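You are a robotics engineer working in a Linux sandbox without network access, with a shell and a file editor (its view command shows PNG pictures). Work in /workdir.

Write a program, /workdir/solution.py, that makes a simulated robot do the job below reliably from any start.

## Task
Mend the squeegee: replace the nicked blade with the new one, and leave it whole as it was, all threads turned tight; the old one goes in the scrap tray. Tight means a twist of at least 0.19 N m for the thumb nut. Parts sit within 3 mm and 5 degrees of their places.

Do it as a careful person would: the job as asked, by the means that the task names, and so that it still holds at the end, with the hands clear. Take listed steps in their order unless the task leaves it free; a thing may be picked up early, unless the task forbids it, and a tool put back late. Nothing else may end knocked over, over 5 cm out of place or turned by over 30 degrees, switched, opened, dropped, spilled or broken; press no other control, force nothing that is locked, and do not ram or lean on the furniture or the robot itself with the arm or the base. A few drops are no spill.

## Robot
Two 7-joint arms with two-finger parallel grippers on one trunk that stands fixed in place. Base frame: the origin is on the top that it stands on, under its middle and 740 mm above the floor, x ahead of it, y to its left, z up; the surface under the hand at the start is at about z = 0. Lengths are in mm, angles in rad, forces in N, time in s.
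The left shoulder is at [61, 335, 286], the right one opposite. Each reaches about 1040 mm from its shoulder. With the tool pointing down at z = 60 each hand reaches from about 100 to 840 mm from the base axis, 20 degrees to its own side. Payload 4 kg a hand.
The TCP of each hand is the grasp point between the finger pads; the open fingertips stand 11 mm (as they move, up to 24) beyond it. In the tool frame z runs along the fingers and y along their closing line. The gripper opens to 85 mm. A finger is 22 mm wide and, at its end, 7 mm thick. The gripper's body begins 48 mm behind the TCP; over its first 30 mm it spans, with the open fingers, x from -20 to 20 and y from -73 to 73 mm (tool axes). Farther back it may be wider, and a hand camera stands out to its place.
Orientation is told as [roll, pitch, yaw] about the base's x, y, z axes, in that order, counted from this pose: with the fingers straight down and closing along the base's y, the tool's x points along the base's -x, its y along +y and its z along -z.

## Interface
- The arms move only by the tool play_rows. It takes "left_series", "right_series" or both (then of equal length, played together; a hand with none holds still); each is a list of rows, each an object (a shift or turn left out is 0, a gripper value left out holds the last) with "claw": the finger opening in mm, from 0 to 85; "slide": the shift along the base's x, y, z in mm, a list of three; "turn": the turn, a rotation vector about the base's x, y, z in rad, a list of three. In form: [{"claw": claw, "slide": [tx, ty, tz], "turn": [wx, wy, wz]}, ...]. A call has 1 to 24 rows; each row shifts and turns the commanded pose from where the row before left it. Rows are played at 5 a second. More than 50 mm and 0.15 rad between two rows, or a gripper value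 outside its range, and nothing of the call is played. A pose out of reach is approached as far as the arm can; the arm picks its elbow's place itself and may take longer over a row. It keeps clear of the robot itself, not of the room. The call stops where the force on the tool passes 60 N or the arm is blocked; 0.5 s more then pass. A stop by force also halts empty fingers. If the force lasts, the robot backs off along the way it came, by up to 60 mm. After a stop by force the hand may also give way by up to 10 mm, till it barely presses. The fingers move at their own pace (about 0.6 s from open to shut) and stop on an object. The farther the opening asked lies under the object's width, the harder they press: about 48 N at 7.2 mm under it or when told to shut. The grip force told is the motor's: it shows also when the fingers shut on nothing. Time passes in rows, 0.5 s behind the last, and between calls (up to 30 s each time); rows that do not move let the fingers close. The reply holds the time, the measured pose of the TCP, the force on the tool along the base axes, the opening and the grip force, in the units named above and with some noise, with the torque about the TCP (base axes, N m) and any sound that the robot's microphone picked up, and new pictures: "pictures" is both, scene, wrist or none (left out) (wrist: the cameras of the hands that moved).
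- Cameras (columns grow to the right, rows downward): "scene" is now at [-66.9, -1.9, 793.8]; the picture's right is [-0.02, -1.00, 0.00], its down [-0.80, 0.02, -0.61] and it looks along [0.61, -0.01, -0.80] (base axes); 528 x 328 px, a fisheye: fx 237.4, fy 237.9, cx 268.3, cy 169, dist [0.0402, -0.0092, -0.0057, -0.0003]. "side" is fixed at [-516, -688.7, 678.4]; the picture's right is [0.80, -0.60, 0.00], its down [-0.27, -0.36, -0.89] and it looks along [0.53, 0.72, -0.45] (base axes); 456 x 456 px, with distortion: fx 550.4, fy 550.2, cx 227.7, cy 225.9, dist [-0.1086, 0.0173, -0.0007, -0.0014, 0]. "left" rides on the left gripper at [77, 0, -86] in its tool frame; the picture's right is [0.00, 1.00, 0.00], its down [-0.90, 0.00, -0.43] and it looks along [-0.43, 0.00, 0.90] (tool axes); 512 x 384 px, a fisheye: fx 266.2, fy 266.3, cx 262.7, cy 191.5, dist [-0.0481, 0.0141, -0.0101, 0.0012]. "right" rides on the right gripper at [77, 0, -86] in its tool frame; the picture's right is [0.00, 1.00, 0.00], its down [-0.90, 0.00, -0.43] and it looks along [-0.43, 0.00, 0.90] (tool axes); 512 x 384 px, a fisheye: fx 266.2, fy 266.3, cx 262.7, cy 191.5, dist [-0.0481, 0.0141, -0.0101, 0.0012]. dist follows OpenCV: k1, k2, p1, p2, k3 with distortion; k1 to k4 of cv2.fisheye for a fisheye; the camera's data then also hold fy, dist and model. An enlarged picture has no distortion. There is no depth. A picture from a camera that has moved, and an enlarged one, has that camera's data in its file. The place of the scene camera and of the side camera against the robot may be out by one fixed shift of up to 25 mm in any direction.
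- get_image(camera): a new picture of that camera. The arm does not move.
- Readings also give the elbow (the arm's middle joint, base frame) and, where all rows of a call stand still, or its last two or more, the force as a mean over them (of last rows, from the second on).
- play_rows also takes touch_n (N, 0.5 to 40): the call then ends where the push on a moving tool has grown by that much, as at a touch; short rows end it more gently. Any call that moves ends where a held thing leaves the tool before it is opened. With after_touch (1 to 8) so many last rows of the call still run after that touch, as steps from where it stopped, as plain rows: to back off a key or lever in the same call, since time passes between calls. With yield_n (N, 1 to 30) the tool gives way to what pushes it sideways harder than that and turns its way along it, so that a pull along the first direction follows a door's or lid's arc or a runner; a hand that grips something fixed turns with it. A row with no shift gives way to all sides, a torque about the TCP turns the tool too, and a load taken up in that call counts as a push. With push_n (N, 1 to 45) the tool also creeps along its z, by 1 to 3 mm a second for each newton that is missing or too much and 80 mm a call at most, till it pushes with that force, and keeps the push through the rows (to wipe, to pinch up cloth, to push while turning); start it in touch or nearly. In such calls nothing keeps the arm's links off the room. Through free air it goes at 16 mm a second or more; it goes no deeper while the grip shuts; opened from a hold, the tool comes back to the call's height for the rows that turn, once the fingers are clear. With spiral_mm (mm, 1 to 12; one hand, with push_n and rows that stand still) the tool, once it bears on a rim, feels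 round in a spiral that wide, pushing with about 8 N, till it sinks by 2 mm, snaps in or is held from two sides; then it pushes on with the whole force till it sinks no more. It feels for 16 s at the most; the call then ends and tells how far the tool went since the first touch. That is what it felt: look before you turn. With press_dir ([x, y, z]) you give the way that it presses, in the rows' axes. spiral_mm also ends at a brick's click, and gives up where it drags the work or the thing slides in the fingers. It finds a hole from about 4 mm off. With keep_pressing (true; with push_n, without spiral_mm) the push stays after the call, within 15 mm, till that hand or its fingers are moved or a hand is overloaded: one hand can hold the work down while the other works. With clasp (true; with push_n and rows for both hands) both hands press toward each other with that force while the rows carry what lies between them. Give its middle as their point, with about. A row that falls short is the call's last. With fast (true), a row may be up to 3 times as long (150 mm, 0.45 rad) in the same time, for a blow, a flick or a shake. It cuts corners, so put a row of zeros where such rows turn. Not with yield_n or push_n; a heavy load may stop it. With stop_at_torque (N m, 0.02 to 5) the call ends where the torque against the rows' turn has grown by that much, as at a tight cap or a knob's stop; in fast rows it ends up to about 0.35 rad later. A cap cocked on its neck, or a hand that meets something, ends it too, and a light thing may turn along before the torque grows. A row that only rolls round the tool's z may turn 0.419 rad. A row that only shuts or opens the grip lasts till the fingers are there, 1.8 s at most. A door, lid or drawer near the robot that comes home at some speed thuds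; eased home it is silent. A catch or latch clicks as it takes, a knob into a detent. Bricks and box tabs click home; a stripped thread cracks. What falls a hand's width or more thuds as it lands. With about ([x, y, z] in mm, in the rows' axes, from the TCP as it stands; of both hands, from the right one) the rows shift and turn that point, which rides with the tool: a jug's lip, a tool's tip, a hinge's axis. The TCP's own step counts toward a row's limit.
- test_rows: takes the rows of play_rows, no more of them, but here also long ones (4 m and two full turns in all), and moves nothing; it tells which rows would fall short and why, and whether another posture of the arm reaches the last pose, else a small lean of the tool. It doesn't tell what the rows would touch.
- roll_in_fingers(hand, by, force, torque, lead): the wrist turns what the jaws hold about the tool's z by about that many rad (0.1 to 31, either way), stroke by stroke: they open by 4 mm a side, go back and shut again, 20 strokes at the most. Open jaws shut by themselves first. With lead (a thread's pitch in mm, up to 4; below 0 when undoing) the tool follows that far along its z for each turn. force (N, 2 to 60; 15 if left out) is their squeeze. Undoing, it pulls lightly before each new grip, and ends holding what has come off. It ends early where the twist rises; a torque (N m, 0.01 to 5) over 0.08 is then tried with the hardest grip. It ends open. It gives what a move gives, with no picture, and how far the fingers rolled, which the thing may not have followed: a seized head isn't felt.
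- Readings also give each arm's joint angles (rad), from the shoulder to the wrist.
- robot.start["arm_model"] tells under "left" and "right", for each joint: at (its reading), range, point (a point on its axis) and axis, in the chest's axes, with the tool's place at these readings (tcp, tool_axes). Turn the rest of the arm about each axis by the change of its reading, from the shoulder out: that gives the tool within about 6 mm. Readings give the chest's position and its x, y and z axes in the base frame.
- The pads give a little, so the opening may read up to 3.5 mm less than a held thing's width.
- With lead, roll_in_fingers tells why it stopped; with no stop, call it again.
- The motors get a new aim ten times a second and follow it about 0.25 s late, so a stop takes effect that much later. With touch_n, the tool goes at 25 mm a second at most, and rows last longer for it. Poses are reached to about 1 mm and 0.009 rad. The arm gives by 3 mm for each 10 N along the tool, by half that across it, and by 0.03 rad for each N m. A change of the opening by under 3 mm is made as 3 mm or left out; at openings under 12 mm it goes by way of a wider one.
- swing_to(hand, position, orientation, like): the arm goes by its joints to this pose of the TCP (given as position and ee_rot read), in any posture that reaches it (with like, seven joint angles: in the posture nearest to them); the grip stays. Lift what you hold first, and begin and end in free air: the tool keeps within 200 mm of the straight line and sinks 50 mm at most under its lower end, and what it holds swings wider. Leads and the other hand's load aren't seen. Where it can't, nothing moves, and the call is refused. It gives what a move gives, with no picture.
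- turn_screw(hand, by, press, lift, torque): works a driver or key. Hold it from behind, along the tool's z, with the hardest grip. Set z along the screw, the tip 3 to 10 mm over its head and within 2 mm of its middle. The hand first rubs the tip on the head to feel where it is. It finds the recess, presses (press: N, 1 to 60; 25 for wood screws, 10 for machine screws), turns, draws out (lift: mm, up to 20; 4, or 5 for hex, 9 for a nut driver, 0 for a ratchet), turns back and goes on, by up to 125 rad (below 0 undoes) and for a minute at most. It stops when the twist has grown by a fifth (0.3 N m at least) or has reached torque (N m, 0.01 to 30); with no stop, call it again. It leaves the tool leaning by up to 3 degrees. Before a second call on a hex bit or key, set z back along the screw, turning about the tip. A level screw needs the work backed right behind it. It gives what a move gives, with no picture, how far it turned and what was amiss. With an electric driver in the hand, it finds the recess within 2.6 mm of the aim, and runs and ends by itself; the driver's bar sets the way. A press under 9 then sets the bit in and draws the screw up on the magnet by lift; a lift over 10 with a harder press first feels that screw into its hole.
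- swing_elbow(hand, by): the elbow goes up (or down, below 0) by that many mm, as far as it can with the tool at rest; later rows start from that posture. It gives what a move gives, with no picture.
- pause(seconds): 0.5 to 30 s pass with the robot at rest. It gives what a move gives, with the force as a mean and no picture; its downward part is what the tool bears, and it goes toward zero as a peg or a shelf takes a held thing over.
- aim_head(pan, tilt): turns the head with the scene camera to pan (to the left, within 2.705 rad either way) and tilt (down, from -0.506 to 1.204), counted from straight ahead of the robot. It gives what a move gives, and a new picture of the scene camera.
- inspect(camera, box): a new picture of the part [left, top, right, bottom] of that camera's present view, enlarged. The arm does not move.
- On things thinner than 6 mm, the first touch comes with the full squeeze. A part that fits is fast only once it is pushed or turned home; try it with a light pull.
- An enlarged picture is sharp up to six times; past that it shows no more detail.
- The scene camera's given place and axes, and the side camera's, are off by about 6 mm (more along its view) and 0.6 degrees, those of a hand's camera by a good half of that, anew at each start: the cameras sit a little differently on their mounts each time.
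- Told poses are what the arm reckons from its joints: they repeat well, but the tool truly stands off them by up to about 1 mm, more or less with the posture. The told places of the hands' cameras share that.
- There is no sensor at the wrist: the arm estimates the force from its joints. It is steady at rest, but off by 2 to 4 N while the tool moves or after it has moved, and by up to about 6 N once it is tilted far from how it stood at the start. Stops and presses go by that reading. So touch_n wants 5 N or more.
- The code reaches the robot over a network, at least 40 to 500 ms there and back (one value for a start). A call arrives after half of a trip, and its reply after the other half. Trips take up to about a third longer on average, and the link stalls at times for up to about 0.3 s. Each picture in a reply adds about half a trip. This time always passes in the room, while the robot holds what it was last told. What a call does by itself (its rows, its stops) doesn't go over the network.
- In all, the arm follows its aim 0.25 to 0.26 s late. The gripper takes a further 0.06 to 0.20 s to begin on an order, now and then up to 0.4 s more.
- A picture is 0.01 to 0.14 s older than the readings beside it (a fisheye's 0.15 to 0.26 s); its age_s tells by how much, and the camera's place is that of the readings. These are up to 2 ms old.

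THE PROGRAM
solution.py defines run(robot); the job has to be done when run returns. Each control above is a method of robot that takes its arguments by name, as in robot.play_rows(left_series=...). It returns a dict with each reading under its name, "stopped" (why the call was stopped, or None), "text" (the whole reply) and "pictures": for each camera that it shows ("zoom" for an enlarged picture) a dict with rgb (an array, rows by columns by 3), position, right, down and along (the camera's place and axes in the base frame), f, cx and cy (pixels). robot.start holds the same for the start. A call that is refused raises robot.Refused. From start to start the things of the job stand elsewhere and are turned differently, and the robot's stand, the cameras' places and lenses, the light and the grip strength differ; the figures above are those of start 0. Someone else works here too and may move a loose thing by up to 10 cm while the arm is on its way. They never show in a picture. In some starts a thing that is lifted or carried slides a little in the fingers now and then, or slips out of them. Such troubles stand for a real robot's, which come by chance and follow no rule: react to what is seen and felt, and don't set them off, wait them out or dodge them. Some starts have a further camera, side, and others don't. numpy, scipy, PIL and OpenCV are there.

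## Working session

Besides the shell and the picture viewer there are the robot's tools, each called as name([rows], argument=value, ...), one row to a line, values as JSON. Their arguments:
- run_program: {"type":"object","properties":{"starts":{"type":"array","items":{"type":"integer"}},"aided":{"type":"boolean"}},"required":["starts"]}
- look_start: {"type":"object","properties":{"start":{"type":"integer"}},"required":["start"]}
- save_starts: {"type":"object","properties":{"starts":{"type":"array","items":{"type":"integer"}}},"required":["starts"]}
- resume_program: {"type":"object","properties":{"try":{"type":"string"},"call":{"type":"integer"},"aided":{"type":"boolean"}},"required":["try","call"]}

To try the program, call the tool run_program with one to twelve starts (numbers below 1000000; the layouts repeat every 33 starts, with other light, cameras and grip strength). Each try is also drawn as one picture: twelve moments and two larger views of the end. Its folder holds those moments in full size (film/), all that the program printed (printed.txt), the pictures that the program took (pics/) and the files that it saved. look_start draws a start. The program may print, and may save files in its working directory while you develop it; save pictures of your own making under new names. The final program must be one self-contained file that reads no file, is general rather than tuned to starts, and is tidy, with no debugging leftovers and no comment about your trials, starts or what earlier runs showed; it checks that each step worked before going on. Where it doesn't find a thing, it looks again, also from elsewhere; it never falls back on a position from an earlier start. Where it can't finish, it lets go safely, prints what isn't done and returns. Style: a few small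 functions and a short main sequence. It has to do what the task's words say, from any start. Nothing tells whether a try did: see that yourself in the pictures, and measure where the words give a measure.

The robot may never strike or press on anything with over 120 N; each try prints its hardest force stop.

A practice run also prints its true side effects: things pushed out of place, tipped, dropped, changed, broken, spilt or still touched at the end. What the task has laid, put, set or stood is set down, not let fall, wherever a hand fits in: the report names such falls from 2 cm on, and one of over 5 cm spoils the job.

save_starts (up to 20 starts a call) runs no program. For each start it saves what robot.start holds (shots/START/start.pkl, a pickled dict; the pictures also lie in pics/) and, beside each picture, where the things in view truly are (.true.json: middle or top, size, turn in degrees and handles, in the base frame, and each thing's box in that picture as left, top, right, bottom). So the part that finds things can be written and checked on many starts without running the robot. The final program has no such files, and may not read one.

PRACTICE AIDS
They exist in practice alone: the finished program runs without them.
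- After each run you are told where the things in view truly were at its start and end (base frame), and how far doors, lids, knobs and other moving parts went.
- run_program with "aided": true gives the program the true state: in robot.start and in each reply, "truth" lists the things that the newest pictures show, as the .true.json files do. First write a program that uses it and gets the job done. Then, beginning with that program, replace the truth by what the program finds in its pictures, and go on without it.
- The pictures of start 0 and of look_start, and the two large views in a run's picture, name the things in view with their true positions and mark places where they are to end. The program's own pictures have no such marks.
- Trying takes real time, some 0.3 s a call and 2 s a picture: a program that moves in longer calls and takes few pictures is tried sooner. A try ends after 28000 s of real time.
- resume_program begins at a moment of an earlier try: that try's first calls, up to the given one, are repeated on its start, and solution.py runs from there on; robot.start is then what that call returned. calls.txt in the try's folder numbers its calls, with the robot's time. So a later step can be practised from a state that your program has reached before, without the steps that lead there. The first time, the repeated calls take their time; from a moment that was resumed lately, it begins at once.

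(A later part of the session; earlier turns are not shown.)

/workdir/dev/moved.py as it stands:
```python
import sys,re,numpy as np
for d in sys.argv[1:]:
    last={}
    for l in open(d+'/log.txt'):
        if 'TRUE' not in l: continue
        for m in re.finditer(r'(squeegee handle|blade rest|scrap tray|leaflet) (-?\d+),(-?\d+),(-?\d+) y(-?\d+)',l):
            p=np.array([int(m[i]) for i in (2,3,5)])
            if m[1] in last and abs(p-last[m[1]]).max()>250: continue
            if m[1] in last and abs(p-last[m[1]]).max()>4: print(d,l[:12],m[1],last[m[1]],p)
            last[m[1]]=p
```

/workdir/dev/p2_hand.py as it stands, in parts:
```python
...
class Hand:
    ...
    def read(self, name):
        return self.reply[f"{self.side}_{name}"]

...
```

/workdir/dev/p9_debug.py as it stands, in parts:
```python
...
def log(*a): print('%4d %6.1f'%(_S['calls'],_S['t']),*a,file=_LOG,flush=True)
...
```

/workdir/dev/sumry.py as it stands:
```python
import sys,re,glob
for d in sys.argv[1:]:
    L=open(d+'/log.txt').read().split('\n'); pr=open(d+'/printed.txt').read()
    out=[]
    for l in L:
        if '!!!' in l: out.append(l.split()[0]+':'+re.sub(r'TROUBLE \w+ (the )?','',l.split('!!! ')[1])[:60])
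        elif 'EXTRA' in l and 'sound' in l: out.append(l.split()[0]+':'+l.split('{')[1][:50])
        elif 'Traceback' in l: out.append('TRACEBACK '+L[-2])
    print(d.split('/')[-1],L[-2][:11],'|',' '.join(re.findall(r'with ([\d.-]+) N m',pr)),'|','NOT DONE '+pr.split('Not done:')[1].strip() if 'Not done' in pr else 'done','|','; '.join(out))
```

run_program(starts=[0,1,9,10,11,12,13,14,15,16,17,19], aided=true)

```text
start 0: the program ran to its end; ended at 1795 s after 750 calls; force stops 0; side effects: none; picture: runs/019_start0/film.png
truly, at the start (base frame, mm): squeegee handle middle [223.0, 203.0, 18.0], turned -64.0 degrees; new blade middle [242.0, 537.0, 17.0], turned -124.0 degrees; clamp bar middle [194.0, 189.0, 25.0], turned -64.0 degrees; thumb nut middle [167.0, 245.0, 36.0], turned -64.0 degrees; thumb nut middle [221.0, 133.0, 36.0], turned -64.0 degrees; nicked blade middle [182.0, 183.0, 16.0], turned -64.0 degrees; scrap top [171.0, -88.0, 4.0], turned -77.0 degrees; leaflet middle [495.0, 228.0, 133.0], turned -83.0 degrees; blade rest middle [242.0, 537.0, 6.0], turned -124.0 degrees; scrap tray middle [171.0, -88.0, 15.0], turned -77.0 degrees
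truly, at the end (base frame, mm): squeegee handle middle [229.0, 209.0, 18.0], turned -67.0 degrees; new blade middle [187.0, 192.0, 16.0], turned -67.0 degrees; clamp bar middle [199.0, 197.0, 25.0], turned -67.0 degrees; thumb nut middle [175.0, 253.0, 36.0], turned 120.0 degrees; thumb nut middle [223.0, 139.0, 36.0], turned 106.0 degrees; nicked blade middle [170.0, -88.0, 9.0], turned -77.0 degrees; scrap top [171.0, -88.0, 4.0], turned -77.0 degrees; sky piece middle [329.0, -804.0, 12.0], turned -99.0 degrees; cloud piece middle [344.0, -683.0, 12.0], turned -78.0 degrees; headland piece middle [232.0, -675.0, 12.0], turned -73.0 degrees; hull piece middle [219.0, -812.0, 12.0], turned -104.0 degrees; blade rest middle [242.0, 537.0, 6.0], turned -124.0 degrees; relief ink tin middle [640.0, -632.0, 28.0], turned -67.0 degrees; leaflet middle [604.0, -1012.0, 133.0], turned -90.0 degrees
Setback: the nicked blade has not come off.
Setback: the new blade is not in the fingers.
Setback: the hand was stopped while turning the first nut.
The first nut resists with 0.16 N m.
The first nut resists with 0.39 N m.
The second nut resists with 0.53 N m.
The first nut resists with 0.33 N m.

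start 1: the program ran to its end; ended at 1542 s after 590 calls; force stops 0; side effects: none; picture: runs/019_start1/film.png
truly, at the start (base frame, mm): squeegee handle middle [304.0, 53.0, 18.0], turned -75.0 degrees; new blade middle [236.0, 302.0, 17.0], turned -74.0 degrees; clamp bar middle [272.0, 44.0, 25.0], turned -75.0 degrees; thumb nut middle [256.0, 104.0, 36.0], turned -75.0 degrees; thumb nut middle [288.0, -16.0, 36.0], turned -75.0 degrees; nicked blade middle [259.0, 41.0, 16.0], turned -75.0 degrees; scrap top [236.0, -289.0, 4.0], turned -82.0 degrees; leaflet middle [536.0, 135.0, 133.0], turned -91.0 degrees; blade rest middle [236.0, 302.0, 6.0], turned -74.0 degrees; scrap tray middle [236.0, -289.0, 15.0], turned -82.0 degrees; screen ink pot middle [570.0, -438.0, 65.0], turned -102.0 degrees
truly, at the end (base frame, mm): squeegee handle middle [307.0, 58.0, 18.0], turned -77.0 degrees; new blade middle [262.0, 49.0, 16.0], turned -77.0 degrees; clamp bar middle [274.0, 51.0, 25.0], turned -77.0 degrees; thumb nut middle [261.0, 111.0, 36.0], turned 131.0 degrees; thumb nut middle [288.0, -10.0, 36.0], turned 69.0 degrees; nicked blade middle [236.0, -289.0, 9.0], turned -82.0 degrees; scrap top [236.0, -289.0, 4.0], turned -82.0 degrees; cloud piece middle [294.0, -833.0, 12.0], turned -78.0 degrees; headland piece middle [182.0, -825.0, 12.0], turned -73.0 degrees; relief ink tin middle [570.0, -662.0, 35.0], turned -84.0 degrees; sky piece middle [280.0, -954.0, 12.0], turned -99.0 degrees; relief ink tin middle [590.0, -782.0, 28.0], turned -67.0 degrees; hull piece middle [170.0, -962.0, 12.0], turned -104.0 degrees
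The first nut resists with 0.15 N m.
The first nut resists with 0.12 N m.
The first nut resists with 0.45 N m.
The second nut resists with 0.27 N m.
The first nut resists with 0.29 N m.

start 9: the program ran to its end; ended at 1347 s after 514 calls; force stops 0; side effects: none; picture: runs/019_start9/film.png
truly, at the start (base frame, mm): squeegee handle middle [412.0, 136.0, 18.0], turned -97.0 degrees; new blade middle [180.0, 217.0, 17.0], turned -79.0 degrees; clamp bar middle [379.0, 140.0, 25.0], turned -97.0 degrees; thumb nut middle [387.0, 202.0, 36.0], turned -97.0 degrees; thumb nut middle [372.0, 79.0, 36.0], turned -97.0 degrees; nicked blade middle [366.0, 142.0, 16.0], turned -97.0 degrees; scrap top [201.0, -131.0, 4.0], turned 156.0 degrees; leaflet middle [605.0, 43.0, 133.0], turned -89.0 degrees; scrap tray middle [201.0, -131.0, 15.0], turned 156.0 degrees; blade rest middle [180.0, 217.0, 6.0], turned -79.0 degrees
truly, at the end (base frame, mm): squeegee handle middle [415.0, 138.0, 18.0], turned -98.0 degrees; new blade middle [369.0, 145.0, 16.0], turned -99.0 degrees; clamp bar middle [381.0, 143.0, 25.0], turned -99.0 degrees; thumb nut middle [391.0, 205.0, 36.0], turned 76.0 degrees; thumb nut middle [373.0, 82.0, 36.0], turned 101.0 degrees; nicked blade middle [201.0, -131.0, 9.0], turned -24.0 degrees; scrap top [201.0, -131.0, 4.0], turned 156.0 degrees; cloud piece middle [344.0, -883.0, 12.0], turned -78.0 degrees; headland piece middle [232.0, -875.0, 12.0], turned -73.0 degrees; relief ink tin middle [620.0, -712.0, 35.0], turned -84.0 degrees; sky piece middle [330.0, -1004.0, 12.0], turned -99.0 degrees; hull piece middle [220.0, -1012.0, 12.0], turned -104.0 degrees; relief ink tin middle [640.0, -832.0,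 28.0], turned -67.0 degrees
The first nut resists with 0.28 N m.
The second nut resists with 0.28 N m.
The first nut resists with 0.27 N m.

start 10: the program ran to its end; ended at 1950 s after 695 calls; force stops 0; side effects: none; picture: runs/019_start10/film.png
truly, at the start (base frame, mm): squeegee handle middle [303.0, -69.0, 18.0], turned -73.0 degrees; new blade middle [318.0, 254.0, 17.0], turned -84.0 degrees; clamp bar middle [271.0, -79.0, 25.0], turned -73.0 degrees; thumb nut middle [254.0, -20.0, 36.0], turned -73.0 degrees; thumb nut middle [289.0, -138.0, 36.0], turned -73.0 degrees; nicked blade middle [259.0, -83.0, 16.0], turned -73.0 degrees; scrap top [305.0, -390.0, 4.0], turned -105.0 degrees; leaflet middle [573.0, -70.0, 133.0], turned -89.0 degrees; scrap tray middle [305.0, -390.0, 15.0], turned -105.0 degrees; blade rest middle [318.0, 254.0, 6.0], turned -84.0 degrees; screen ink pot middle [620.0, -538.0, 65.0], turned -102.0 degrees
truly, at the end (base frame, mm): squeegee handle middle [347.0, -124.0, 18.0], turned -129.0 degrees; new blade middle [311.0, -94.0, 16.0], turned -129.0 degrees; clamp bar middle [320.0, -103.0, 25.0], turned -128.0 degrees; thumb nut middle [360.0, -55.0, 36.0], turned 51.0 degrees; thumb nut middle [282.0, -152.0, 36.0], turned 31.0 degrees; nicked blade middle [306.0, -388.0, 9.0], turned -105.0 degrees; scrap top [305.0, -390.0, 4.0], turned -105.0 degrees; cloud piece middle [344.0, -933.0, 12.0], turned -78.0 degrees; headland piece middle [233.0, -925.0, 12.0], turned -73.0 degrees; relief ink tin middle [620.0, -762.0, 35.0], turned -84.0 degrees; screen ink pot middle [620.0, -538.0, 65.0], turned -102.0 degrees; sky piece middle [330.0, -1054.0, 12.0], turned -99.0 degrees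; relief ink tin middle [640.0, -882.0, 28.0], turned -67.0 degrees
The first nut resists with 0.30 N m.
The second nut resists with 0.04 N m.
Setback: the hand was stopped while turning the second nut.
The second nut resists with 0.34 N m.
The first nut resists with 0.24 N m.
The first nut resists with 0.17 N m.
The first nut resists with 0.31 N m.

start 11: the program ran to its end; ended at 2066 s after 889 calls; force stops 0; side effects: none; picture: runs/019_start11/film.png
truly, at the start (base frame, mm): squeegee handle middle [276.0, -13.0, 18.0], turned -91.0 degrees; new blade middle [252.0, 322.0, 17.0], turned -87.0 degrees; clamp bar middle [243.0, -13.0, 25.0], turned -91.0 degrees; thumb nut middle [244.0, 49.0, 36.0], turned -91.0 degrees; thumb nut middle [243.0, -75.0, 36.0], turned -91.0 degrees; nicked blade middle [230.0, -13.0, 16.0], turned -91.0 degrees; scrap top [362.0, -338.0, 4.0], turned -116.0 degrees; leaflet middle [493.0, 63.0, 133.0], turned -96.0 degrees; scrap tray middle [362.0, -338.0, 15.0], turned -116.0 degrees; screen ink pot middle [620.0, -488.0, 65.0], turned -102.0 degrees; blade rest middle [252.0, 322.0, 6.0], turned -87.0 degrees
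truly, at the end (base frame, mm): squeegee handle middle [283.0, -11.0, 18.0], turned -95.0 degrees; new blade middle [236.0, -7.0, 16.0], turned -95.0 degrees; clamp bar middle [250.0, -9.0, 25.0], turned -95.0 degrees; thumb nut middle [255.0, 54.0, 36.0], turned 48.0 degrees; thumb nut middle [245.0, -70.0, 36.0], turned 120.0 degrees; nicked blade middle [362.0, -338.0, 9.0], turned -116.0 degrees; scrap top [362.0, -338.0, 4.0], turned -116.0 degrees; cloud piece middle [344.0, -883.0, 12.0], turned -78.0 degrees; headland piece middle [232.0, -875.0, 12.0], turned -73.0 degrees; relief ink tin middle [620.0, -712.0, 35.0], turned -84.0 degrees; sky piece middle [330.0, -1004.0, 12.0], turned -99.0 degrees; relief ink tin middle [640.0, -832.0, 28.0], turned -67.0 degrees; hull piece middle [220.0, -1012.0, 12.0], turned -104.0 degrees
Setback: the nicked blade has not come off.
Setback: the nicked blade has not come off.
Setback: the nicked blade has not come off.
Setback: the nicked blade has not come off.
Setback: the nicked blade has not come off.
Setback: the nicked blade has not come off.
Setback: the nicked blade has not come off.
The first nut resists with 0.45 N m.
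The second nut resists with 0.19 N m.
The second nut resists with 0.20 N m.
The second nut resists with 0.20 N m.
The second nut resists with 0.37 N m.
The first nut resists with 0.33 N m.

start 12: the program ran to its end; ended at 1389 s after 491 calls; force stops 0; side effects: none; picture: runs/019_start12/film.png
truly, at the start (base frame, mm): squeegee handle middle [275.0, -23.0, 18.0], turned -65.0 degrees; new blade middle [252.0, 302.0, 17.0], turned -84.0 degrees; clamp bar middle [245.0, -37.0, 25.0], turned -65.0 degrees; thumb nut middle [220.0, 19.0, 36.0], turned -65.0 degrees; thumb nut middle [272.0, -93.0, 36.0], turned -65.0 degrees; nicked blade middle [234.0, -43.0, 16.0], turned -65.0 degrees; scrap top [300.0, -332.0, 4.0], turned -81.0 degrees; leaflet middle [505.0, 39.0, 133.0], turned -92.0 degrees; scrap tray middle [300.0, -332.0, 15.0], turned -81.0 degrees; blade rest middle [252.0, 302.0, 6.0], turned -84.0 degrees; screen ink pot middle [620.0, -488.0, 65.0], turned -102.0 degrees
truly, at the end (base frame, mm): squeegee handle middle [278.0, -19.0, 18.0], turned -66.0 degrees; new blade middle [236.0, -37.0, 16.0], turned -66.0 degrees; clamp bar middle [248.0, -32.0, 25.0], turned -66.0 degrees; thumb nut middle [223.0, 24.0, 36.0], turned 130.0 degrees; thumb nut middle [274.0, -89.0, 36.0], turned 139.0 degrees; nicked blade middle [299.0, -332.0, 9.0], turned -81.0 degrees; scrap top [300.0, -332.0, 4.0], turned -81.0 degrees; cloud piece middle [344.0, -883.0, 12.0], turned -78.0 degrees; headland piece middle [232.0, -875.0, 12.0], turned -73.0 degrees; relief ink tin middle [620.0, -712.0, 35.0], turned -84.0 degrees; sky piece middle [330.0, -1004.0, 12.0], turned -99.0 degrees; hull piece middle [220.0, -1012.0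, 12.0], turned -104.0 degrees; relief ink tin middle [640.0, -832.0, 28.0], turned -67.0 degrees
The first nut resists with 0.30 N m.
The second nut resists with 0.45 N m.
The first nut resists with 0.31 N m.

start 13: the program ran to its end; ended at 1379 s after 547 calls; force stops 0; side effects: none; picture: runs/019_start13/film.png
truly, at the start (base frame, mm): squeegee handle middle [265.0, 9.0, 18.0], turned -101.0 degrees; new blade middle [188.0, 299.0, 17.0], turned -91.0 degrees; clamp bar middle [233.0, 16.0, 25.0], turned -102.0 degrees; thumb nut middle [245.0, 76.0, 36.0], turned -101.0 degrees; thumb nut middle [220.0, -45.0, 36.0], turned -101.0 degrees; nicked blade middle [220.0, 18.0, 16.0], turned -101.0 degrees; scrap top [369.0, -345.0, 4.0], turned -93.0 degrees; leaflet middle [577.0, 9.0, 133.0], turned -85.0 degrees; scrap tray middle [369.0, -345.0, 15.0], turned -93.0 degrees; screen ink pot middle [620.0, -488.0, 65.0], turned -102.0 degrees; blade rest middle [188.0, 299.0, 6.0], turned -91.0 degrees
truly, at the end (base frame, mm): squeegee handle middle [269.0, 10.0, 18.0], turned -105.0 degrees; new blade middle [225.0, 22.0, 16.0], turned -105.0 degrees; clamp bar middle [237.0, 19.0, 25.0], turned -105.0 degrees; thumb nut middle [253.0, 79.0, 36.0], turned 90.0 degrees; thumb nut middle [221.0, -41.0, 36.0], turned 92.0 degrees; nicked blade middle [369.0, -345.0, 9.0], turned -93.0 degrees; scrap top [369.0, -345.0, 4.0], turned -93.0 degrees; cloud piece middle [344.0, -883.0, 12.0], turned -78.0 degrees; headland piece middle [232.0, -875.0, 12.0], turned -73.0 degrees; relief ink tin middle [620.0, -712.0, 35.0], turned -84.0 degrees; sky piece middle [329.0, -1004.0, 12.0], turned -99.0 degrees; relief ink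 tin middle [640.0, -832.0, 28.0], turned -67.0 degrees; hull piece middle [219.0, -1012.0, 12.0], turned -104.0 degrees
Setback: the nicked blade has not come off.
The first nut resists with 0.52 N m.
The second nut resists with 0.27 N m.
The first nut resists with 0.51 N m.

start 14: the program ran to its end; ended at 1932 s after 734 calls; force stops 0; side effects: none; picture: runs/019_start14/film.png
truly, at the start (base frame, mm): squeegee handle middle [239.0, 215.0, 18.0], turned -99.0 degrees; new blade middle [198.0, 501.0, 17.0], turned -117.0 degrees; clamp bar middle [206.0, 220.0, 25.0], turned -99.0 degrees; thumb nut middle [216.0, 281.0, 36.0], turned -99.0 degrees; thumb nut middle [197.0, 158.0, 36.0], turned -99.0 degrees; nicked blade middle [194.0, 222.0, 16.0], turned -99.0 degrees; scrap top [185.0, -90.0, 4.0], turned -81.0 degrees; leaflet middle [477.0, 146.0, 133.0], turned -76.0 degrees; scrap tray middle [185.0, -90.0, 15.0], turned -81.0 degrees; blade rest middle [198.0, 501.0, 6.0], turned -117.0 degrees; screen ink pot middle [620.0, -288.0, 65.0], turned -102.0 degrees
truly, at the end (base frame, mm): squeegee handle middle [237.0, 217.0, 18.0], turned -101.0 degrees; new blade middle [191.0, 226.0, 16.0], turned -101.0 degrees; clamp bar middle [204.0, 223.0, 25.0], turned -101.0 degrees; thumb nut middle [216.0, 284.0, 36.0], turned 82.0 degrees; thumb nut middle [193.0, 162.0, 36.0], turned 111.0 degrees; nicked blade middle [184.0, -90.0, 9.0], turned -82.0 degrees; scrap top [185.0, -90.0, 4.0], turned -81.0 degrees; sky piece middle [329.0, -804.0, 12.0], turned -99.0 degrees; cloud piece middle [344.0, -683.0, 12.0], turned -78.0 degrees; headland piece middle [232.0, -675.0, 12.0], turned -73.0 degrees; hull piece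 middle [219.0, -812.0, 12.0], turned -104.0 degrees; blade rest middle [198.0, 501.0, 6.0], turned -117.0 degrees; relief ink tin middle [640.0, -632.0, 28.0], turned -67.0 degrees; leaflet middle [604.0, -1012.0, 133.0], turned -90.0 degrees
Setback: the nicked blade has not come off.
Setback: the nicked blade has not come off.
Setback: the nicked blade has not come off.
Setback: the nicked blade has not come off.
The first nut resists with 0.33 N m.
The second nut resists with 0.06 N m.
The second nut resists with 0.30 N m.
The first nut resists with 0.37 N m.

start 15: the program ran to its end; ended at 1557 s after 615 calls; force stops 0; side effects: none; picture: runs/019_start15/film.png
truly, at the start (base frame, mm): squeegee handle middle [257.0, 28.0, 18.0], turned -132.0 degrees; new blade middle [254.0, 340.0, 17.0], turned -101.0 degrees; clamp bar middle [233.0, 50.0, 25.0], turned -132.0 degrees; thumb nut middle [274.0, 96.0, 36.0], turned -132.0 degrees; thumb nut middle [192.0, 3.0, 36.0], turned -132.0 degrees; nicked blade middle [223.0, 58.0, 16.0], turned -132.0 degrees; scrap top [235.0, -283.0, 4.0], turned -111.0 degrees; leaflet middle [573.0, 25.0, 133.0], turned -83.0 degrees; scrap tray middle [235.0, -283.0, 15.0], turned -111.0 degrees; blade rest middle [254.0, 340.0, 6.0], turned -101.0 degrees
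truly, at the end (base frame, mm): squeegee handle middle [261.0, 31.0, 18.0], turned -133.0 degrees; new blade middle [228.0, 62.0, 16.0], turned -133.0 degrees; clamp bar middle [237.0, 54.0, 25.0], turned -134.0 degrees; thumb nut middle [279.0, 98.0, 36.0], turned 76.0 degrees; thumb nut middle [194.0, 8.0, 36.0], turned 26.0 degrees; nicked blade middle [236.0, -282.0, 9.0], turned -111.0 degrees; scrap top [235.0, -283.0, 4.0], turned -111.0 degrees; cloud piece middle [344.0, -883.0, 12.0], turned -78.0 degrees; headland piece middle [232.0, -875.0, 12.0], turned -73.0 degrees; relief ink tin middle [620.0, -712.0, 35.0], turned -84.0 degrees; sky piece middle [330.0, -1004.0, 12.0], turned -99.0 degrees; hull piece middle [220.0, -1012.0, 12.0], turned -104.0 degrees; relief ink tin middle [640.0, -832.0, 28.0], turned -67.0 degrees
The first nut resists with 0.21 N m.
The first nut resists with 0.07 N m.
The first nut resists with 0.37 N m.
The second nut resists with 0.46 N m.
The first nut resists with 0.39 N m.

start 16: the program ran to its end; ended at 1612 s after 611 calls; force stops 0; side effects: none; picture: runs/019_start16/film.png
truly, at the start (base frame, mm): squeegee handle middle [301.0, 48.0, 18.0], turned -17.0 degrees; new blade middle [307.0, 305.0, 17.0], turned -100.0 degrees; clamp bar middle [291.0, 16.0, 25.0], turned -17.0 degrees; thumb nut middle [232.0, 35.0, 36.0], turned -17.0 degrees; thumb nut middle [351.0, -2.0, 36.0], turned -17.0 degrees; nicked blade middle [288.0, 4.0, 16.0], turned -17.0 degrees; scrap top [301.0, -349.0, 4.0], turned -112.0 degrees; leaflet middle [544.0, -46.0, 133.0], turned -93.0 degrees; scrap tray middle [301.0, -349.0, 15.0], turned -112.0 degrees; screen ink pot middle [620.0, -488.0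, 65.0], turned -102.0 degrees; blade rest middle [307.0, 305.0, 6.0], turned -100.0 degrees
truly, at the end (base frame, mm): squeegee handle middle [335.0, 69.0, 18.0], turned -39.0 degrees; new blade middle [306.0, 33.0, 16.0], turned -39.0 degrees; clamp bar middle [314.0, 43.0, 25.0], turned -39.0 degrees; thumb nut middle [266.0, 82.0, 36.0], turned 164.0 degrees; thumb nut middle [362.0, 5.0, 36.0], turned 117.0 degrees; nicked blade middle [299.0, -350.0, 9.0], turned 67.0 degrees; scrap top [301.0, -349.0, 4.0], turned -112.0 degrees; cloud piece middle [344.0, -883.0, 12.0], turned -78.0 degrees; headland piece middle [232.0, -875.0, 12.0], turned -73.0 degrees; relief ink tin middle [620.0, -712.0, 35.0], turned -84.0 degrees; sky piece middle [330.0, -1004.0, 12.0], turned -99.0 degrees; hull piece middle [220.0, -1012.0, 12.0], turned -104.0 degrees; relief ink tin middle [640.0, -832.0, 28.0], turned -67.0 degrees
The first nut resists with 0.08 N m.
The first nut resists with 0.11 N m.
The first nut resists with 0.34 N m.
The second nut resists with 0.33 N m.
The first nut resists with 0.33 N m.

start 17: the program ran to its end; ended at 1270 s after 549 calls; force stops 0; side effects: none; picture: runs/019_start17/film.png
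truly, at the start (base frame, mm): squeegee handle middle [327.0, -128.0, 18.0], turned -138.0 degrees; new blade middle [147.0, 161.0, 17.0], turned -87.0 degrees; clamp bar middle [305.0, -104.0, 25.0], turned -138.0 degrees; thumb nut middle [351.0, -62.0, 36.0], turned -138.0 degrees; thumb nut middle [258.0, -145.0, 36.0], turned -138.0 degrees; nicked blade middle [296.0, -94.0, 16.0], turned -138.0 degrees; scrap top [345.0, -412.0, 4.0], turned -100.0 degrees; leaflet middle [580.0, -83.0, 133.0], turned -89.0 degrees; screen ink pot middle [620.0, -588.0, 65.0], turned -102.0 degrees; scrap tray middle [345.0, -412.0, 15.0], turned -100.0 degrees
truly, at the end (base frame, mm): squeegee handle middle [328.0, -128.0, 18.0], turned -138.0 degrees; new blade middle [147.0, 161.0, 17.0], turned -87.0 degrees; clamp bar middle [339.0, 77.0, 4.0], turned 170.0 degrees; thumb nut middle [179.0, -51.0, 8.0], turned 113.0 degrees; thumb nut middle [242.0, -2.0, 8.0], turned 94.0 degrees; nicked blade middle [297.0, -93.0, 16.0], turned -138.0 degrees; scrap top [345.0, -412.0, 4.0], turned -100.0 degrees; cloud piece middle [344.0, -983.0, 12.0], turned -78.0 degrees; relief ink tin middle [620.0, -812.0, 35.0], turned -84.0 degrees; screen ink pot middle [620.0, -588.0, 65.0], turned -102.0 degrees; headland piece middle [232.0, -975.0, 12.0], turned -73.0 degrees
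Setback: the nicked blade has not come off.
Setback: the nicked blade has not come off.
Setback: the nicked blade has not come off.
Setback: the nicked blade has not come off.
Setback: the nicked blade has not come off.
Setback: the nicked blade has not come off.
Setback: the nicked blade has not come off.
Setback: the nicked blade has not come off.
Setback: the nicked blade has not come off.
Setback: the nicked blade has not come off.
Not done: scrap nicked blade
Not done: mount new blade
Not done: mount clamp bar
Not done: tighten first nut
Not done: tighten second nut
Not done: tighten first nut

start 19: the program ran to its end; ended at 1573 s after 538 calls; force stops 0; side effects: none; picture: runs/019_start19/film.png
truly, at the start (base frame, mm): squeegee handle middle [340.0, -62.0, 18.0], turned -64.0 degrees; new blade middle [141.0, 154.0, 17.0], turned -90.0 degrees; clamp bar middle [310.0, -76.0, 25.0], turned -64.0 degrees; thumb nut middle [284.0, -20.0, 36.0], turned -64.0 degrees; thumb nut middle [337.0, -132.0, 36.0], turned -64.0 degrees; nicked blade middle [298.0, -82.0, 16.0], turned -64.0 degrees; scrap top [291.0, -426.0, 4.0], turned -89.0 degrees; leaflet middle [598.0, -91.0, 133.0], turned -89.0 degrees; scrap tray middle [291.0, -426.0, 15.0], turned -89.0 degrees; screen ink pot middle [620.0, -588.0, 65.0], turned -102.0 degrees
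truly, at the end (base frame, mm): squeegee handle middle [346.0, -61.0, 18.0], turned -65.0 degrees; new blade middle [304.0, -81.0, 16.0], turned -65.0 degrees; clamp bar middle [316.0, -74.0, 25.0], turned -65.0 degrees; thumb nut middle [290.0, -19.0, 36.0], turned 133.0 degrees; thumb nut middle [342.0, -131.0, 36.0], turned 127.0 degrees; nicked blade middle [291.0, -426.0, 9.0], turned -89.0 degrees; scrap top [291.0, -426.0, 4.0], turned -89.0 degrees; cloud piece middle [344.0, -983.0, 12.0], turned -78.0 degrees; relief ink tin middle [620.0, -812.0, 35.0], turned -84.0 degrees; headland piece middle [233.0, -975.0, 12.0], turned -73.0 degrees; screen ink pot middle [620.0, -588.0, 65.0], turned -102.0 degrees
Setback: the nicked blade has not come off.
Setback: the new blade is not in the fingers.
The first nut resists with 0.38 N m.
The second nut resists with 0.40 N m.
The first nut resists with 0.30 N m.
```

```bash
cd /workdir/runs; python3 ../dev/sumry.py 019_* | sed 's/[0-9]*:nicked blade has not come off;*//g' | cut -c1-220; cat > ../dev/tw.py <<'E'
import sys,re
L=open(sys.argv[1]+'/log.txt').read().split('\n'); a,b=int(sys.argv[2]),int(sys.argv[3]); on=False; out=''
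for l in L:
    if not l or not a<=int(l.split()[0])<=b: continue
    if re.search('>> (run_nut|tighten)|twist_tight|TROUBLE',l): out+='\n'+' '.join(l.split())[:70]+'\n  '
    m=re.search(r"\. [lr] (\d+) (\{.*?\})? \[(.*?)\] \[.*?\] F \[(.*?)\] Tz (\S+) gap (\S+) (\S+)",l)
    if m and m[2] and 'push' in m[2]: out+=' | %s z%s F%s T%s'%('tw' if m[1]=='3' else 'run',m[3].split()[-1],m[4].split()[-1],m[5])+(' g'+m[7] if m[1]=='3' and not on else ''); on=True; nxt=m[1]=='3'
    elif m and m[1]=='3' and on and nxt: out+='/'+m[5]; nxt=False
    if 'TRUE' in l:
        for t in re.finditer(r'(thumb nut|handle) (-?\d+),(-?\d+),(\d+) y(-?\d+)',l):
            if int(t[4])>15: out+=' %s%s'%('n'+t[4]+':' if 'nut' in t[1] else 'H',t[5])
print(out)
E
grep -n 'twist_tight' 019_start1/log.txt | cut -c1-60; python3 ../dev/tw.py 019_start1 320 450
```

```text
019_start0  750 1795.1 | 0.16 0.39 0.53 0.33 | done |  354:new blade is not in the fingers; 482:hand was stopped while turning the first nut
019_start1  590 1542.3 | 0.15 0.12 0.45 0.27 0.29 | done | 
019_start10  695 1950.1 | 0.30 0.04 0.34 0.24 0.17 0.31 | done | 492:hand was stopped while turning the second nut
019_start11  889 2065.6 | 0.45 0.19 0.20 0.20 0.37 0.33 | done |       
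019_start12  491 1388.8 | 0.30 0.45 0.31 | done | 
019_start13  547 1378.7 | 0.52 0.27 0.51 | done | 
019_start14  734 1932.1 | 0.33 0.06 0.30 0.37 | done |    
019_start15  615 1557.4 | 0.21 0.07 0.37 0.46 0.39 | done | 
019_start16  611 1612.2 | 0.08 0.11 0.34 0.33 0.33 | done | 
019_start17  549 1269.6 |  | NOT DONE scrap nicked blade |          
019_start19  538 1573.1 | 0.38 0.40 0.30 | done |  271:new blade is not in the fingers
019_start9  514 1347.0 | 0.28 0.28 0.27 | done | 
515: 386 1036.3    twist_tight first nut -> 0.15 
584: 441 1164.8    twist_tight first nut -> 0.12 
629: 477 1249.5    twist_tight first nut -> 0.45 
750: 558 1493.2    twist_tight second nut -> 0.27 
786: 587 1534.6    twist_tight first nut -> 0.29 

324 813.6 >> run_nut first nut -6.50
   H16 | run z57.3 F-1.6 T0.06 n42:15 | run z57.1 F-1.9 T0.01 n41:138 | run z56.4 F-3.5 T-0.06 n40:264 | run z56.6 F-2.5 T0.0 H16 n40:32 | run z57.5 F-3.7 T0.12 n39:161 | run z57.3 F-1.1 T0.18 n38:-76 | run z57.5 F-3.3 T0.14 n38:49 | run z56.7 F-1.8 T-0.01 n37:176 | run z57.0 F-2.5 T0.0 n36:-55 | run z56.9 F-3.3 T0.17 H15 n36:196
339 966.2 >> tighten first nut
   n36:197 | tw z55.1 F12.9 T0.16/-0.03 | tw z55.4 F10.1 T0.13/-0.03 n36:196 | tw z56.0 F10.4 T0.19/-0.01 | tw z55.1 F11.3 T0.21/-0.06 H15 | tw z56.0 F13.3 T0.29 H15/0.16 | tw z55.7 F10.9 T0.31/0.02 | tw z56.4 F11.0 T0.15/0.05 | tw z56.1 F9.3 T0.08 H15/0.03 | tw z55.0 F9.7 T0.3/0.12 | tw z55.5 F12.7 T0.34 H15/0.08 H15
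386 1036.3 twist_tight first nut -> 0.15
  
386 1036.3 >> run_nut first nut -1.76
   H15 | run z57.6 F-2.1 T-0.16 n36:179 | run z57.2 F-1.9 T-0.05 H15 n36:175 | run z57.5 F-1.0 T-0.03 H14 n36:171
394 1095.4 >> tighten first nut
   H14 n36:171 | tw z55.8 F10.9 T0.21/0.06 | tw z55.8 F11.1 T0.2/0.0 | tw z56.0 F14.5 T0.31/0.0 H14 | tw z55.6 F11.3 T0.24/0.1 | tw z55.8 F12.5 T0.03/-0.01 | tw z55.6 F13.5 T0.16/0.07 | tw z55.1 F14.3 T0.18/0.11 | tw z55.8 F11.5 T0.47/0.33 | tw z55.6 F14.0 T0.16/-0.01 | tw z55.6 F10.7 T0.15/0.03
441 1164.8 twist_tight first nut -> 0.12
  
441 1164.8 >> run_nut first nut -1.40
   | run z57.4 F-1.1 T0.21 n36:166 | run z57.6 F-0.5 T-0.11 H13 n36:159
448 1205.3 >> tighten first nut
  
```

```bash
cd /workdir/runs; python3 ../dev/moved.py 019_start10 019_start16 019_start0; python3 ../dev/tw.py 019_start10 440 495 | cut -c1-900; awk '$1>=488 && $1<=493' 019_start10/log.txt | grep -v reaches | cut -c1-330; awk '$1>=481 && $1<=483' 019_start0/log.txt | grep -v reaches | cut -c1-330
```

```text
019_start10  490 1477.5  squeegee handle [308 -70  16] [299 -72  18]
019_start10  492 1483.0  squeegee handle [300 -72  18] [291 -76  16]
019_start10  586 1671.6  squeegee handle [292 -76  16] [306 -78   9]
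019_start10  587 1686.8  squeegee handle [306 -78   9] [318 -92  -7]
019_start10  588 1705.0  squeegee handle [318 -92  -7] [325 -94 -12]
019_start10  589 1719.5  squeegee handle [325 -94 -12] [ 332 -100  -19]
019_start10  651 1839.5  squeegee handle [ 332 -100  -19] [ 338 -106  -23]
019_start10  652 1856.7  squeegee handle [ 338 -106  -23] [ 342 -114  -30]
019_start10  653 1873.1  squeegee handle [ 342 -114  -30] [ 346 -124  -39]
019_start16  354 1032.0  squeegee handle [303  48  74] [309  54  69]
019_start16  409 1151.8  squeegee handle [309  55  69] [321  64  61]
019_start16  471 1257.6  squeegee handle [321  65  61] [331  71  54]
 H16 n36:208 | tw z56.6 F11.3 T0.06 g34.2/-0.08 | tw z55.9 F11.9 T0.14/0.08 | tw z56.1 F10.1 T0.1/0.08 | tw z55.6 F12.2 T0.08/0.06 | tw z55.8 F11.0 T-0.06/-0.08 | tw z55.9 F10.7 T0.04 H16/-0.05 | tw z56.3 F13.2 T-0.01 H16/-0.06 | tw z55.7 F12.3 T-0.14/-0.2 | tw z55.3 F10.5 T-0.13/-0.14 | tw z55.9 F13.9 T0.03/-0.03
485 1454.3 twist_tight second nut -> 0.04
  
485 1454.3 >> run_nut second nut -1.97
   H16 | run z55.7 F-1.3 T-0.22 H18 n36:195 n36:225 H18 n36:195 | run z52.7 F-1.4 T-0.16 H16 n36:193 n36:223
492 1483.0 !!! TROUBLE run_nut the hand was stopped while turning the 
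  
 488 1461.5         . l 10 {'touch_n': 7} [259.5, -18.8, 56.2] [0.002, -0.004, -2.136] F [0.4, -0.2, -1.1] Tz 0.2 gap 36.0 0.0 j [ 1.3  0.6  0.3 -1.7] 
 488 1461.5    feel left [260.3 -19.5 57.0 0.0 0.0 57.4] -> -0.80 
 489 1463.5         . l 1  [259.9, -19.2, 56.5] [0.002, 0.002, -2.136] F [0.3, -1.1, -0.9] Tz 0.16 gap 25.5 21.2 j [ 1.3  0.6  0.3 -1.7] 
 489 1463.5       TRUE squeegee handle 308,-70,18 y16 t0; clamp bar 276,-79,25 y16 t0
 490 1477.5         . l 24 {'push_n': 11, 'stop_at_torque': 0.9} [258.6, -18.3, 55.7] [0.0, 0.0, -2.133] F [-1.2, 2.1, -1.3] Tz -0.22 gap 36.0 1.7 j [ 1.3  0.6  0.3 -1.7] 
 490 1477.5       TRUE squeegee handle 299,-72,18 y18 t0; new blade 255,-85,16 y17 t0; clamp bar 267,-82,25 y18 t0; thumb nut 249,-23,36 y195 t0; thumb nut 287,-141,36 y225 t0
 491 1478.6         . l 1  [259.0, -19.0, 56.2] [-0.002, 0.003, -2.141] F [-1.2, 1.7, -2.5] Tz -0.19 gap 36.0 1.0 j [ 1.3  0.6  0.3 -1.7] 
 491 1478.6       TRUE squeegee handle 300,-72,18 y18 t0; new blade 255,-86,16 y17 t0; clamp bar 268,-83,25 y18 t0; thumb nut 250,-23,36 y195 t0
 492 1483.0         . l 24 {'push_n': 11, 'stop_at_torque': 0.9} [263.0, -23.3, 52.7] [0.004, -0.004, -3.016] F [-0.2, -0.1, -1.4] Tz -0.16 gap 19.7 0.1 j [ 1.1  0.6  0.1 -1.1] stopped in row 4 (left hand): the held thing left the tool; the commanded pose is now the measured one
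 492 1483.0       TRUE squeegee handle 291,-76,18 y16 t0; new blade 247,-88,16 y16 t0; clamp bar 259,-85,25 y16 t0; thumb nut 243,-26,36 y193 t0; thumb nut 277,-145,36 y223 t0
 492 1483.0 !!! TROUBLE run_nut the hand was stopped while turning the second nut
 492 1483.0 >> recover 
 493 1484.5         . l 3  [262.9, -23.2, 56.7] [0.006, -0.002, -3.017] F [-0.6, -0.7, -2.1] Tz -0.24 gap 30.9 0.0 j [ 1.1  0.6  0.1 -1.1] 
 493 1484.5 >> park left
 481 1126.9         . r 24 {'push_n': 11, 'stop_at_torque': 0.9} [221.2, 136.5, 56.8] [0.003, -0.002, 0.143] F [0.3, -1.5, 1.4] Tz 0.28 gap 35.5 0.1 j [-1.9 -0.7 -3.1  2.1] 
 481 1126.9       TRUE squeegee handle 225,207,18 y25 t0; thumb nut 222,136,42 y34 t0
 482 1133.8         . r 24 {'push_n': 11, 'stop_at_torque': 0.9} [221.7, 137.0, 55.8] [-0.004, -0.002, 3.056] F [-0.4, -0.4, 3.0] Tz 0.14 gap 25.3 27.3 j [-1.4 -0.9 -2.2 -0.6] stopped in row 11 (right hand): the arm was blocked (arm near the robot's body); the commanded pose is now the measured one
 482 1133.8       EXTRA play_rows {'stops so far': 1}
 482 1133.8       TRUE new blade 183,187,16 y26 t0; clamp bar 195,193,25 y25 t0; thumb nut 351,52,8 y248 t0; thumb nut 222,137,41 y200 t0
 482 1133.8 !!! TROUBLE run_nut the hand was stopped while turning the first nut
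 482 1133.8 >> recover 
 483 1135.0         . r 3  [222.0, 136.5, 60.2] [-0.004, -0.002, 3.056] F [-0.7, -1.9, 1.5] Tz 0.03 gap 35.8 0.1 j [-1.4 -0.9 -2.2 -0.6] 
 483 1135.0       EXTRA play_rows {'stops so far': 1}
 483 1135.0 >> park right
```

```bash
cd /workdir; grep -n 'roll_in' dev/e*.py dev/base.py | cut -c1-200; grep -l 'roll' runs/*/printed.txt; for f in $(grep -l 'roll' runs/*/printed.txt); do echo == $f; grep -i 'roll' $f | cut -c1-260 | head -5; done 2>/dev/null | head -50
```

```text
dev/e2.py:21:        rep=b.upd(robot.roll_in_fingers(hand=h,by=-2 if i==0 else -20,force=30,lead=-1.0,torque=1.0))
runs/004_start1/printed.txt
runs/005_start1/printed.txt
== runs/004_start1/printed.txt
fingers rolled: -2.007
{'left_mean force': [0.25, -1.78, -0.33], 'right_mean force': [-0.62, -1.15, -2.41], 'fingers rolled': -2.007, 'strokes': 2}
{'left_mean force': [0.39, -1.74, -0.16], 'right_mean force': [-1.44, 0.83, -2.17], 'fingers rolled': -13.439, 'strokes': 5}
{'left_mean force': [0.5, -1.91, -0.28], 'right_mean force': [-0.97, 0.9, -1.86], 'fingers rolled': -12.566, 'strokes': 5}
{'fingers rolled': -12.566, 'strokes': 5}
== runs/005_start1/printed.txt
roll
```

```bash
cd /workdir; cat dev/e2.py | sed -n 1,27p | cut -c1-200; cut -c1-330 runs/004_start1/printed.txt | tail -32; ls runs | tr '\n' ' ' | cut -c1-600
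```

```text
def tr(b):
    print('   TRUTH',[(t['name'][:8],t['centre'],t['yaw'],t['tilt']) for t in b.rawtruth if t['name'] in('thumb nut','squeegee handle','clamp bar')])
def run(robot):
    b=Bot(robot); T=dict(b.truth)
    b.go('left',[300,380,340])
    bar=np.array(T['clamp bar']['centre']); y=np.radians(T['clamp bar']['yaw']+90)
    u=np.array([np.cos(y),np.sin(y),0]); v=np.array([-np.sin(y),np.cos(y),0])
    h='right'
    b.go(h,[300,0,300],yawR(y-np.pi/2))
    b.go(h,bar+[0,0,90]+v*130+u*20,yawR(y-np.pi/2,-0.7))
    b.go(h,bar+[0,0,45]+v*130+u*20,yawR(y-np.pi/2,-0.7))
    p=b.img(h,'r2'); c=project(p,bar+v*110+u*20); print(c)
    b.zoom(h,[c[0]-150,0,c[0]+150,300],'r2z')
    n=np.array(T['nuts'][1]['centre'])
    b.go(h,bar+[0,0,120]+v*130+u*20,yawR(y-np.pi/2))
    b.go(h,[n[0],n[1],100],yawR(y-np.pi/2),claw=38)
    b.go(h,[n[0],n[1],55],yawR(y-np.pi/2),step=15)
    b.go(h,[n[0],n[1],55],yawR(y-np.pi/2))
    p=b.img(h,'g0'); c=project(p,n); box=[c[0]-60,c[1]-60,c[0]+60,c[1]+60]; b.zoom(h,box,'g0z'); tr(b)
    for i in range(8):
        rep=b.upd(robot.roll_in_fingers(hand=h,by=-2 if i==0 else -20,force=30,lead=-1.0,torque=1.0))
        print(rep['text'][:400] if i else rep['text']); print({k:v for k,v in rep.items() if k not in robot.start}); b.show(h,rep)
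        b.img(h,'g%d'%(i+1)); b.zoom(h,box,'g%dz'%(i+1)); tr(b)
        if rep[h+'_finger_gap']<28: break
    b.go(h,b.pos(h)+[0,0,30],step=10); tr(b)
    b.go(h,b.pos(h)-v*40)
    p=b.img(h,'s'); c=project(p,n); b.zoom(h,[c[0]-40,c[1]-40,c[0]+40,c[1]+40],'sz'); tr(b)
left_force: [0.5, -1.9, -0.3]
left_mean force: [0.5, -1.91, -0.28]
left_wrist_torque: [0.39, 0.02, 0.05]
left_finger_gap: 85.1
left_grasp_force: 0.0
left_joint angles: [-1.391, 0.756, -2.18, 1.873, 0.606, 1.728, 2.306]
left_elbow: [95.9, 613.1, 596.2]
right_position: [288.1, -19.1, 60.5]
right_ee_rot: [0.023, -0.009
{'left_mean force': [0.5, -1.91, -0.28], 'right_mean force': [-0.97, 0.9, -1.86], 'fingers rolled': -12.566, 'strokes': 5}
t 167.5 right [288.1, -19.1, 60.5] [0.023, -0.009, 1.565] F [-1.0, 1.0, -1.9] T [-0.1, 0.03, -0.11] gap 38.3 0.1 j7 2.794 stop None
   TRUTH [('squeegee', [304.0, 49.0, 18.0], -75.0, 0), ('clamp ba', [272.0, 41.0, 25.0], -75.0, 0), ('thumb nu', [256.0, 101.0, 36.0], -75.0, 0), ('thumb nu', [288.0, -19.0, 41.0], 91.0, 0)]
time: 235.0
left_position: [299.6, 379.3, 339.3]
left_ee_rot: [-0.002, 0.0, 0.002]
left_force: [0.4, -2.1, -0.2]
left_wrist_torque: [0.41, 0.0, 0.05]
left_finger_gap: 85.1
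left_grasp_force: 0.0
left_joint angles: [-1.391, 0.757, -2.18, 1.873, 0.606, 1.73, 2.304]
left_elbow: [95.9, 612.8, 595.0]
right_position: [287.8, -20.3, 68.1]
right_ee_rot: [0.018, 0.0, 1.564]
right_force: [-1.9, 0.6, -0.5]
ri
{'fingers rolled': -12.566, 'strokes': 5}
t 235.0 right [287.8, -20.3, 68.1] [0.018, 0.0, 1.564] F [-1.9, 0.6, -0.5] T [-0.14, -0.13, -0.04] gap 25.6 40.4 j7 2.794 stop it has come off its thread and is still held
   TRUTH [('squeegee', [303.0, 49.0, 18.0], -75.0, 0), ('clamp ba', [271.0, 40.0, 25.0], -75.0, 0), ('thumb nu', [255.0, 100.0, 36.0], -75.0, 0), ('thumb nu', [288.0, -20.0, 48.0], 90.0, 2)]
t 236.6 right [287.7, -20.3, 97.7] [0.019, 0.0, 1.562] F [-2.7, -0.2, -1.8] T [0.07, -0.16, -0.02] gap 25.6 41.3 j7 2.845 stop None
   TRUTH [('squeegee', [303.0, 49.0, 18.0], -75.0, 0), ('clamp ba', [271.0, 40.0, 25.0], -75.0, 0), ('thumb nu', [255.0, 100.0, 36.0], -75.0, 0), ('thumb nu', [288.0, -20.0, 78.0], 90.0, 2)]
t 237.3 right [297.5, -58.5, 97.6] [0.018, -0.003, 1.564] F [-1.6, 0.8, -1.4] T [-0.18, -0.06, 0.03] gap 25.6 40.5 j7 2.889 stop None
   TRUTH [('squeegee', [303.0, 49.0, 18.0], -75.0, 0), ('clamp ba', [271.0, 40.0, 25.0], -75.0, 0), ('thumb nu', [255.0, 100.0, 36.0], -75.0, 0), ('thumb nu', [297.0, -58.0, 77.0], 91.0, 2)]
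003_start1 004_start1 005_start1 006_start1 007_start1 008_start1 009_start31 010_start1 011_start1 012_start18 012_start51 012_start7 013_start33 013_start38 013_start42 013_start47 013_start53 013_start57 013_start59 013_start64 014_start7 015_start7 016_start7 017_start7 018_start0 018_start1 018_start2 018_start3 018_start4 018_start5 018_start6 018_start8 019_start0 019_start1 019_start10 019_start11 019_start12 019_start13 019_start14 019_start15 019_start16 019_start17 019_start19 019_start9 
```

```bash
cd /workdir/runs; awk '$1>=584 && $1<=589' 019_start10/log.txt | grep -v reaches | sed 's/{.*}//; s/new blade[^;]*;//; s/clamp bar[^;]*;//; s/  */ /g' | cut -c1-200; echo; awk '$1>=352 && $1<=354' 019_start16/log.txt | sed 's/{.*}//; s/new blade[^;]*;//; s/clamp bar[^;]*;//; s/  */ /g' | cut -c1-200; echo;  awk '$1>=455 && $1<=461' 019_start10/log.txt | sed 's/{.*}//; s/new blade[^;]*;//; s/clamp bar[^;]*;//; s/  */ /g' | cut -c1-200; for s in 0 1 9 10 11 12 13 14 15 16 19; do echo -n "$s: "; grep -A4 '>> straddle' 019_start$s/log.txt | grep -E '\. [lr] 1  ' | sed 's/.*gap //; s/ j.*//' | tr '\n' ';' | cut -c1-100; done
```

```text
 584 1653.1 . l 11 [277.4, -144.2, 57.3] [0.002, -0.003, -2.472] F [0.0, -0.4, 0.0] Tz -0.05 gap 36.4 0.2 j [ 1.2 0.8 0.1 -1.7] 
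 584 1653.1 feel left [277.4 -144.9 57.0 0.0 0.0 38.5] -> 0.30 
 585 1655.1 . l 1 [277.8, -144.8, 57.7] [0.0, 0.0, -2.471] F [-0.1, -0.2, 1.3] Tz -0.09 gap 25.5 21.5 j [ 1.2 0.8 0.1 -1.7] 
 585 1655.1 TRUE squeegee handle 292,-76,18 y16 t0; thumb nut 277,-145,36 y221 t0
 586 1671.6 . l 24 [277.7, -143.8, 57.6] [0.0, -0.004, -2.471] F [1.1, -0.7, -1.4] Tz -0.09 gap 35.7 0.1 j [ 1.2 0.8 0.1 -1.7] 
 586 1671.6 TRUE squeegee handle 306,-78,18 y9 t0; thumb nut 264,-21,36 y185 t0; thumb nut 283,-144,36 y193 t0
 587 1686.8 . l 24 [277.4, -144.9, 57.8] [0.002, 0.002, -2.469] F [-0.2, -1.7, -1.3] Tz -0.07 gap 36.4 0.1 j [ 1.2 0.8 0.2 -1.7] 
 587 1686.8 TRUE squeegee handle 318,-92,18 y-7 t0; thumb nut 293,-27,36 y170 t0; thumb nut 278,-150,36 y169 t0
 588 1705.0 . l 24 [278.1, -144.2, 57.6] [0.0, -0.003, -2.471] F [0.0, -1.7, -1.5] Tz -0.01 gap 35.7 0.1 j [ 1.2 0.8 0.2 -1.7] 
 588 1705.0 TRUE squeegee handle 325,-94,18 y-12 t0; thumb nut 306,-26,36 y165 t0; thumb nut 280,-147,36 y155 t0
 589 1719.5 . l 24 [277.3, -145.0, 57.4] [0.0, -0.003, -2.47] F [0.1, -0.3, -1.8] Tz -0.03 gap 36.4 0.1 j [ 1.3 0.8 0.2 -1.6] 
 589 1719.5 TRUE squeegee handle 332,-100,18 y-19 t0; thumb nut 320,-30,36 y159 t0; thumb nut 281,-148,36 y146 t0

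 352 1002.3 . l 24 [352.7, -0.4, 56.8] [0.004, -0.002, -1.956] F [0.4, -1.6, -0.1] Tz -0.01 gap 36.0 0.1 j [ 1.1 0.7 0.4 -1.7] 
 352 1002.3 TRUE squeegee handle 303,48,18 y74 t0; thumb nut 353,-1,37 y239 t0
 353 1016.5 . l 24 [352.8, -0.7, 57.2] [0.0, -0.002, -1.951] F [-0.4, -1.2, 1.2] Tz -0.01 gap 36.0 0.0 j [ 1.1 0.7 0.4 -1.7] 
 353 1016.5 TRUE thumb nut 353,-1,36 y3 t0
 354 1032.0 . l 24 [352.7, -0.4, 56.7] [0.0, -0.004, -1.95] F [-0.1, -0.8, 1.6] Tz -0.02 gap 36.0 0.1 j [ 1.1 0.7 0.4 -1.7] 
 354 1032.0 TRUE squeegee handle 309,54,18 y69 t0; thumb nut 356,2,36 y249 t0

 455 1402.5 . l 3 [260.8, -20.7, 56.6] [-0.002, 0.007, 1.885] F [-0.4, 1.0, 11.3] Tz 0.06 gap 25.2 34.2 j [ 0.9 0.6 -0.2 -0. ] 
 456 1403.9 . l 3 [260.0, -19.7, 54.7] [-0.004, -0.002, 1.883] F [0.8, -0.1, -1.5] Tz -0.08 gap 36.0 0.1 j [ 0.9 0.6 -0.2 -0. ] 
 457 1405.3 . l 2 [260.0, -19.6, 57.0] [-0.004, -0.002, 2.082] F [-0.5, -0.9, -1.1] Tz -0.09 gap 36.0 0.0 j [ 0.9 0.6 -0.2 -0.2] 
 458 1407.7 . l 3 [260.4, -20.1, 55.9] [0.0, 0.007, 1.887] F [-2.2, 2.4, 11.9] Tz 0.14 gap 25.2 35.4 j [ 0.9 0.6 -0.2 -0. ] 
 459 1409.2 . l 3 [260.4, -19.0, 54.0] [-0.002, -0.002, 1.883] F [-0.2, 0.2, -1.1] Tz 0.08 gap 36.0 0.1 j [ 0.9 0.6 -0.2 -0. ] 
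 460 1410.5 . l 2 [260.2, -19.2, 57.0] [-0.002, -0.003, 2.081] F [0.4, -0.5, -0.7] Tz 0.04 gap 36.0 0.1 j [ 0.9 0.6 -0.2 -0.2] 
 461 1413.0 . l 3 [260.3, -20.3, 56.1] [0.0, 0.004, 1.887] F [0.1, 1.2, 10.1] Tz 0.1 gap 25.2 35.7 j [ 0.9 0.6 -0.2 -0. ] 
0: 25.0 23.4;25.6 28.0;25.0 22.9;
1: 25.2 24.6;25.2 27.4;25.2 24.2;25.2 24.3;25.2 24.0;25.6 31.2;25.2 24.7;24.8 24.4;25.2 27.1;25.2 32.1;
9: 25.5 32.2;25.5 32.3;25.2 24.8;25.2 25.0;24.9 27.0;24.9 24.5;25.2 27.5;
10: 25.2 20.6;25.2 21.1;25.2 21.1;24.8 24.1;24.5 20.5;25.5 23.9;25.5 21.2;24.8 21.0;25.2 20.5;25.5 21.5;
11: 25.5 25.9;25.5 25.4;24.7 25.7;25.2 25.1;24.7 25.1;25.5 25.5;25.5 25.7;25.5 25.6;24.7 25.5;25.2 25.4;
12: 25.2 20.7;25.2 19.6;24.8 16.2;25.6 21.4;25.2 19.6;25.2 19.3;25.2 19.8;
13: 25.0 25.2;25.0 28.0;25.4 25.4;25.4 25.0;25.0 24.3;25.4 30.9;25.4 25.7;
14: 25.1 29.9;25.1 30.2;24.8 32.6;25.1 29.6;24.8 29.8;25.7 38.2;25.1 30.2;25.1 30.5;25.1 29.5;
15: 25.5 24.5;25.2 24.2;25.2 24.3;25.5 24.0;25.2 24.0;25.5 24.6;25.5 24.2;24.8 24.3;25.2 24.2;24.8 24.0;
16: 25.5 20.2;25.2 20.2;24.4 19.7;25.5 24.2;25.2 20.0;25.5 21.1;25.2 19.9;24.9 20.1;25.2 19.6;25.5 23.7;
19: 25.2 22.1;25.5 22.0;25.2 22.0;25.2 22.1;25.2 22.6;25.2 22.3;25.2 21.9;
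```

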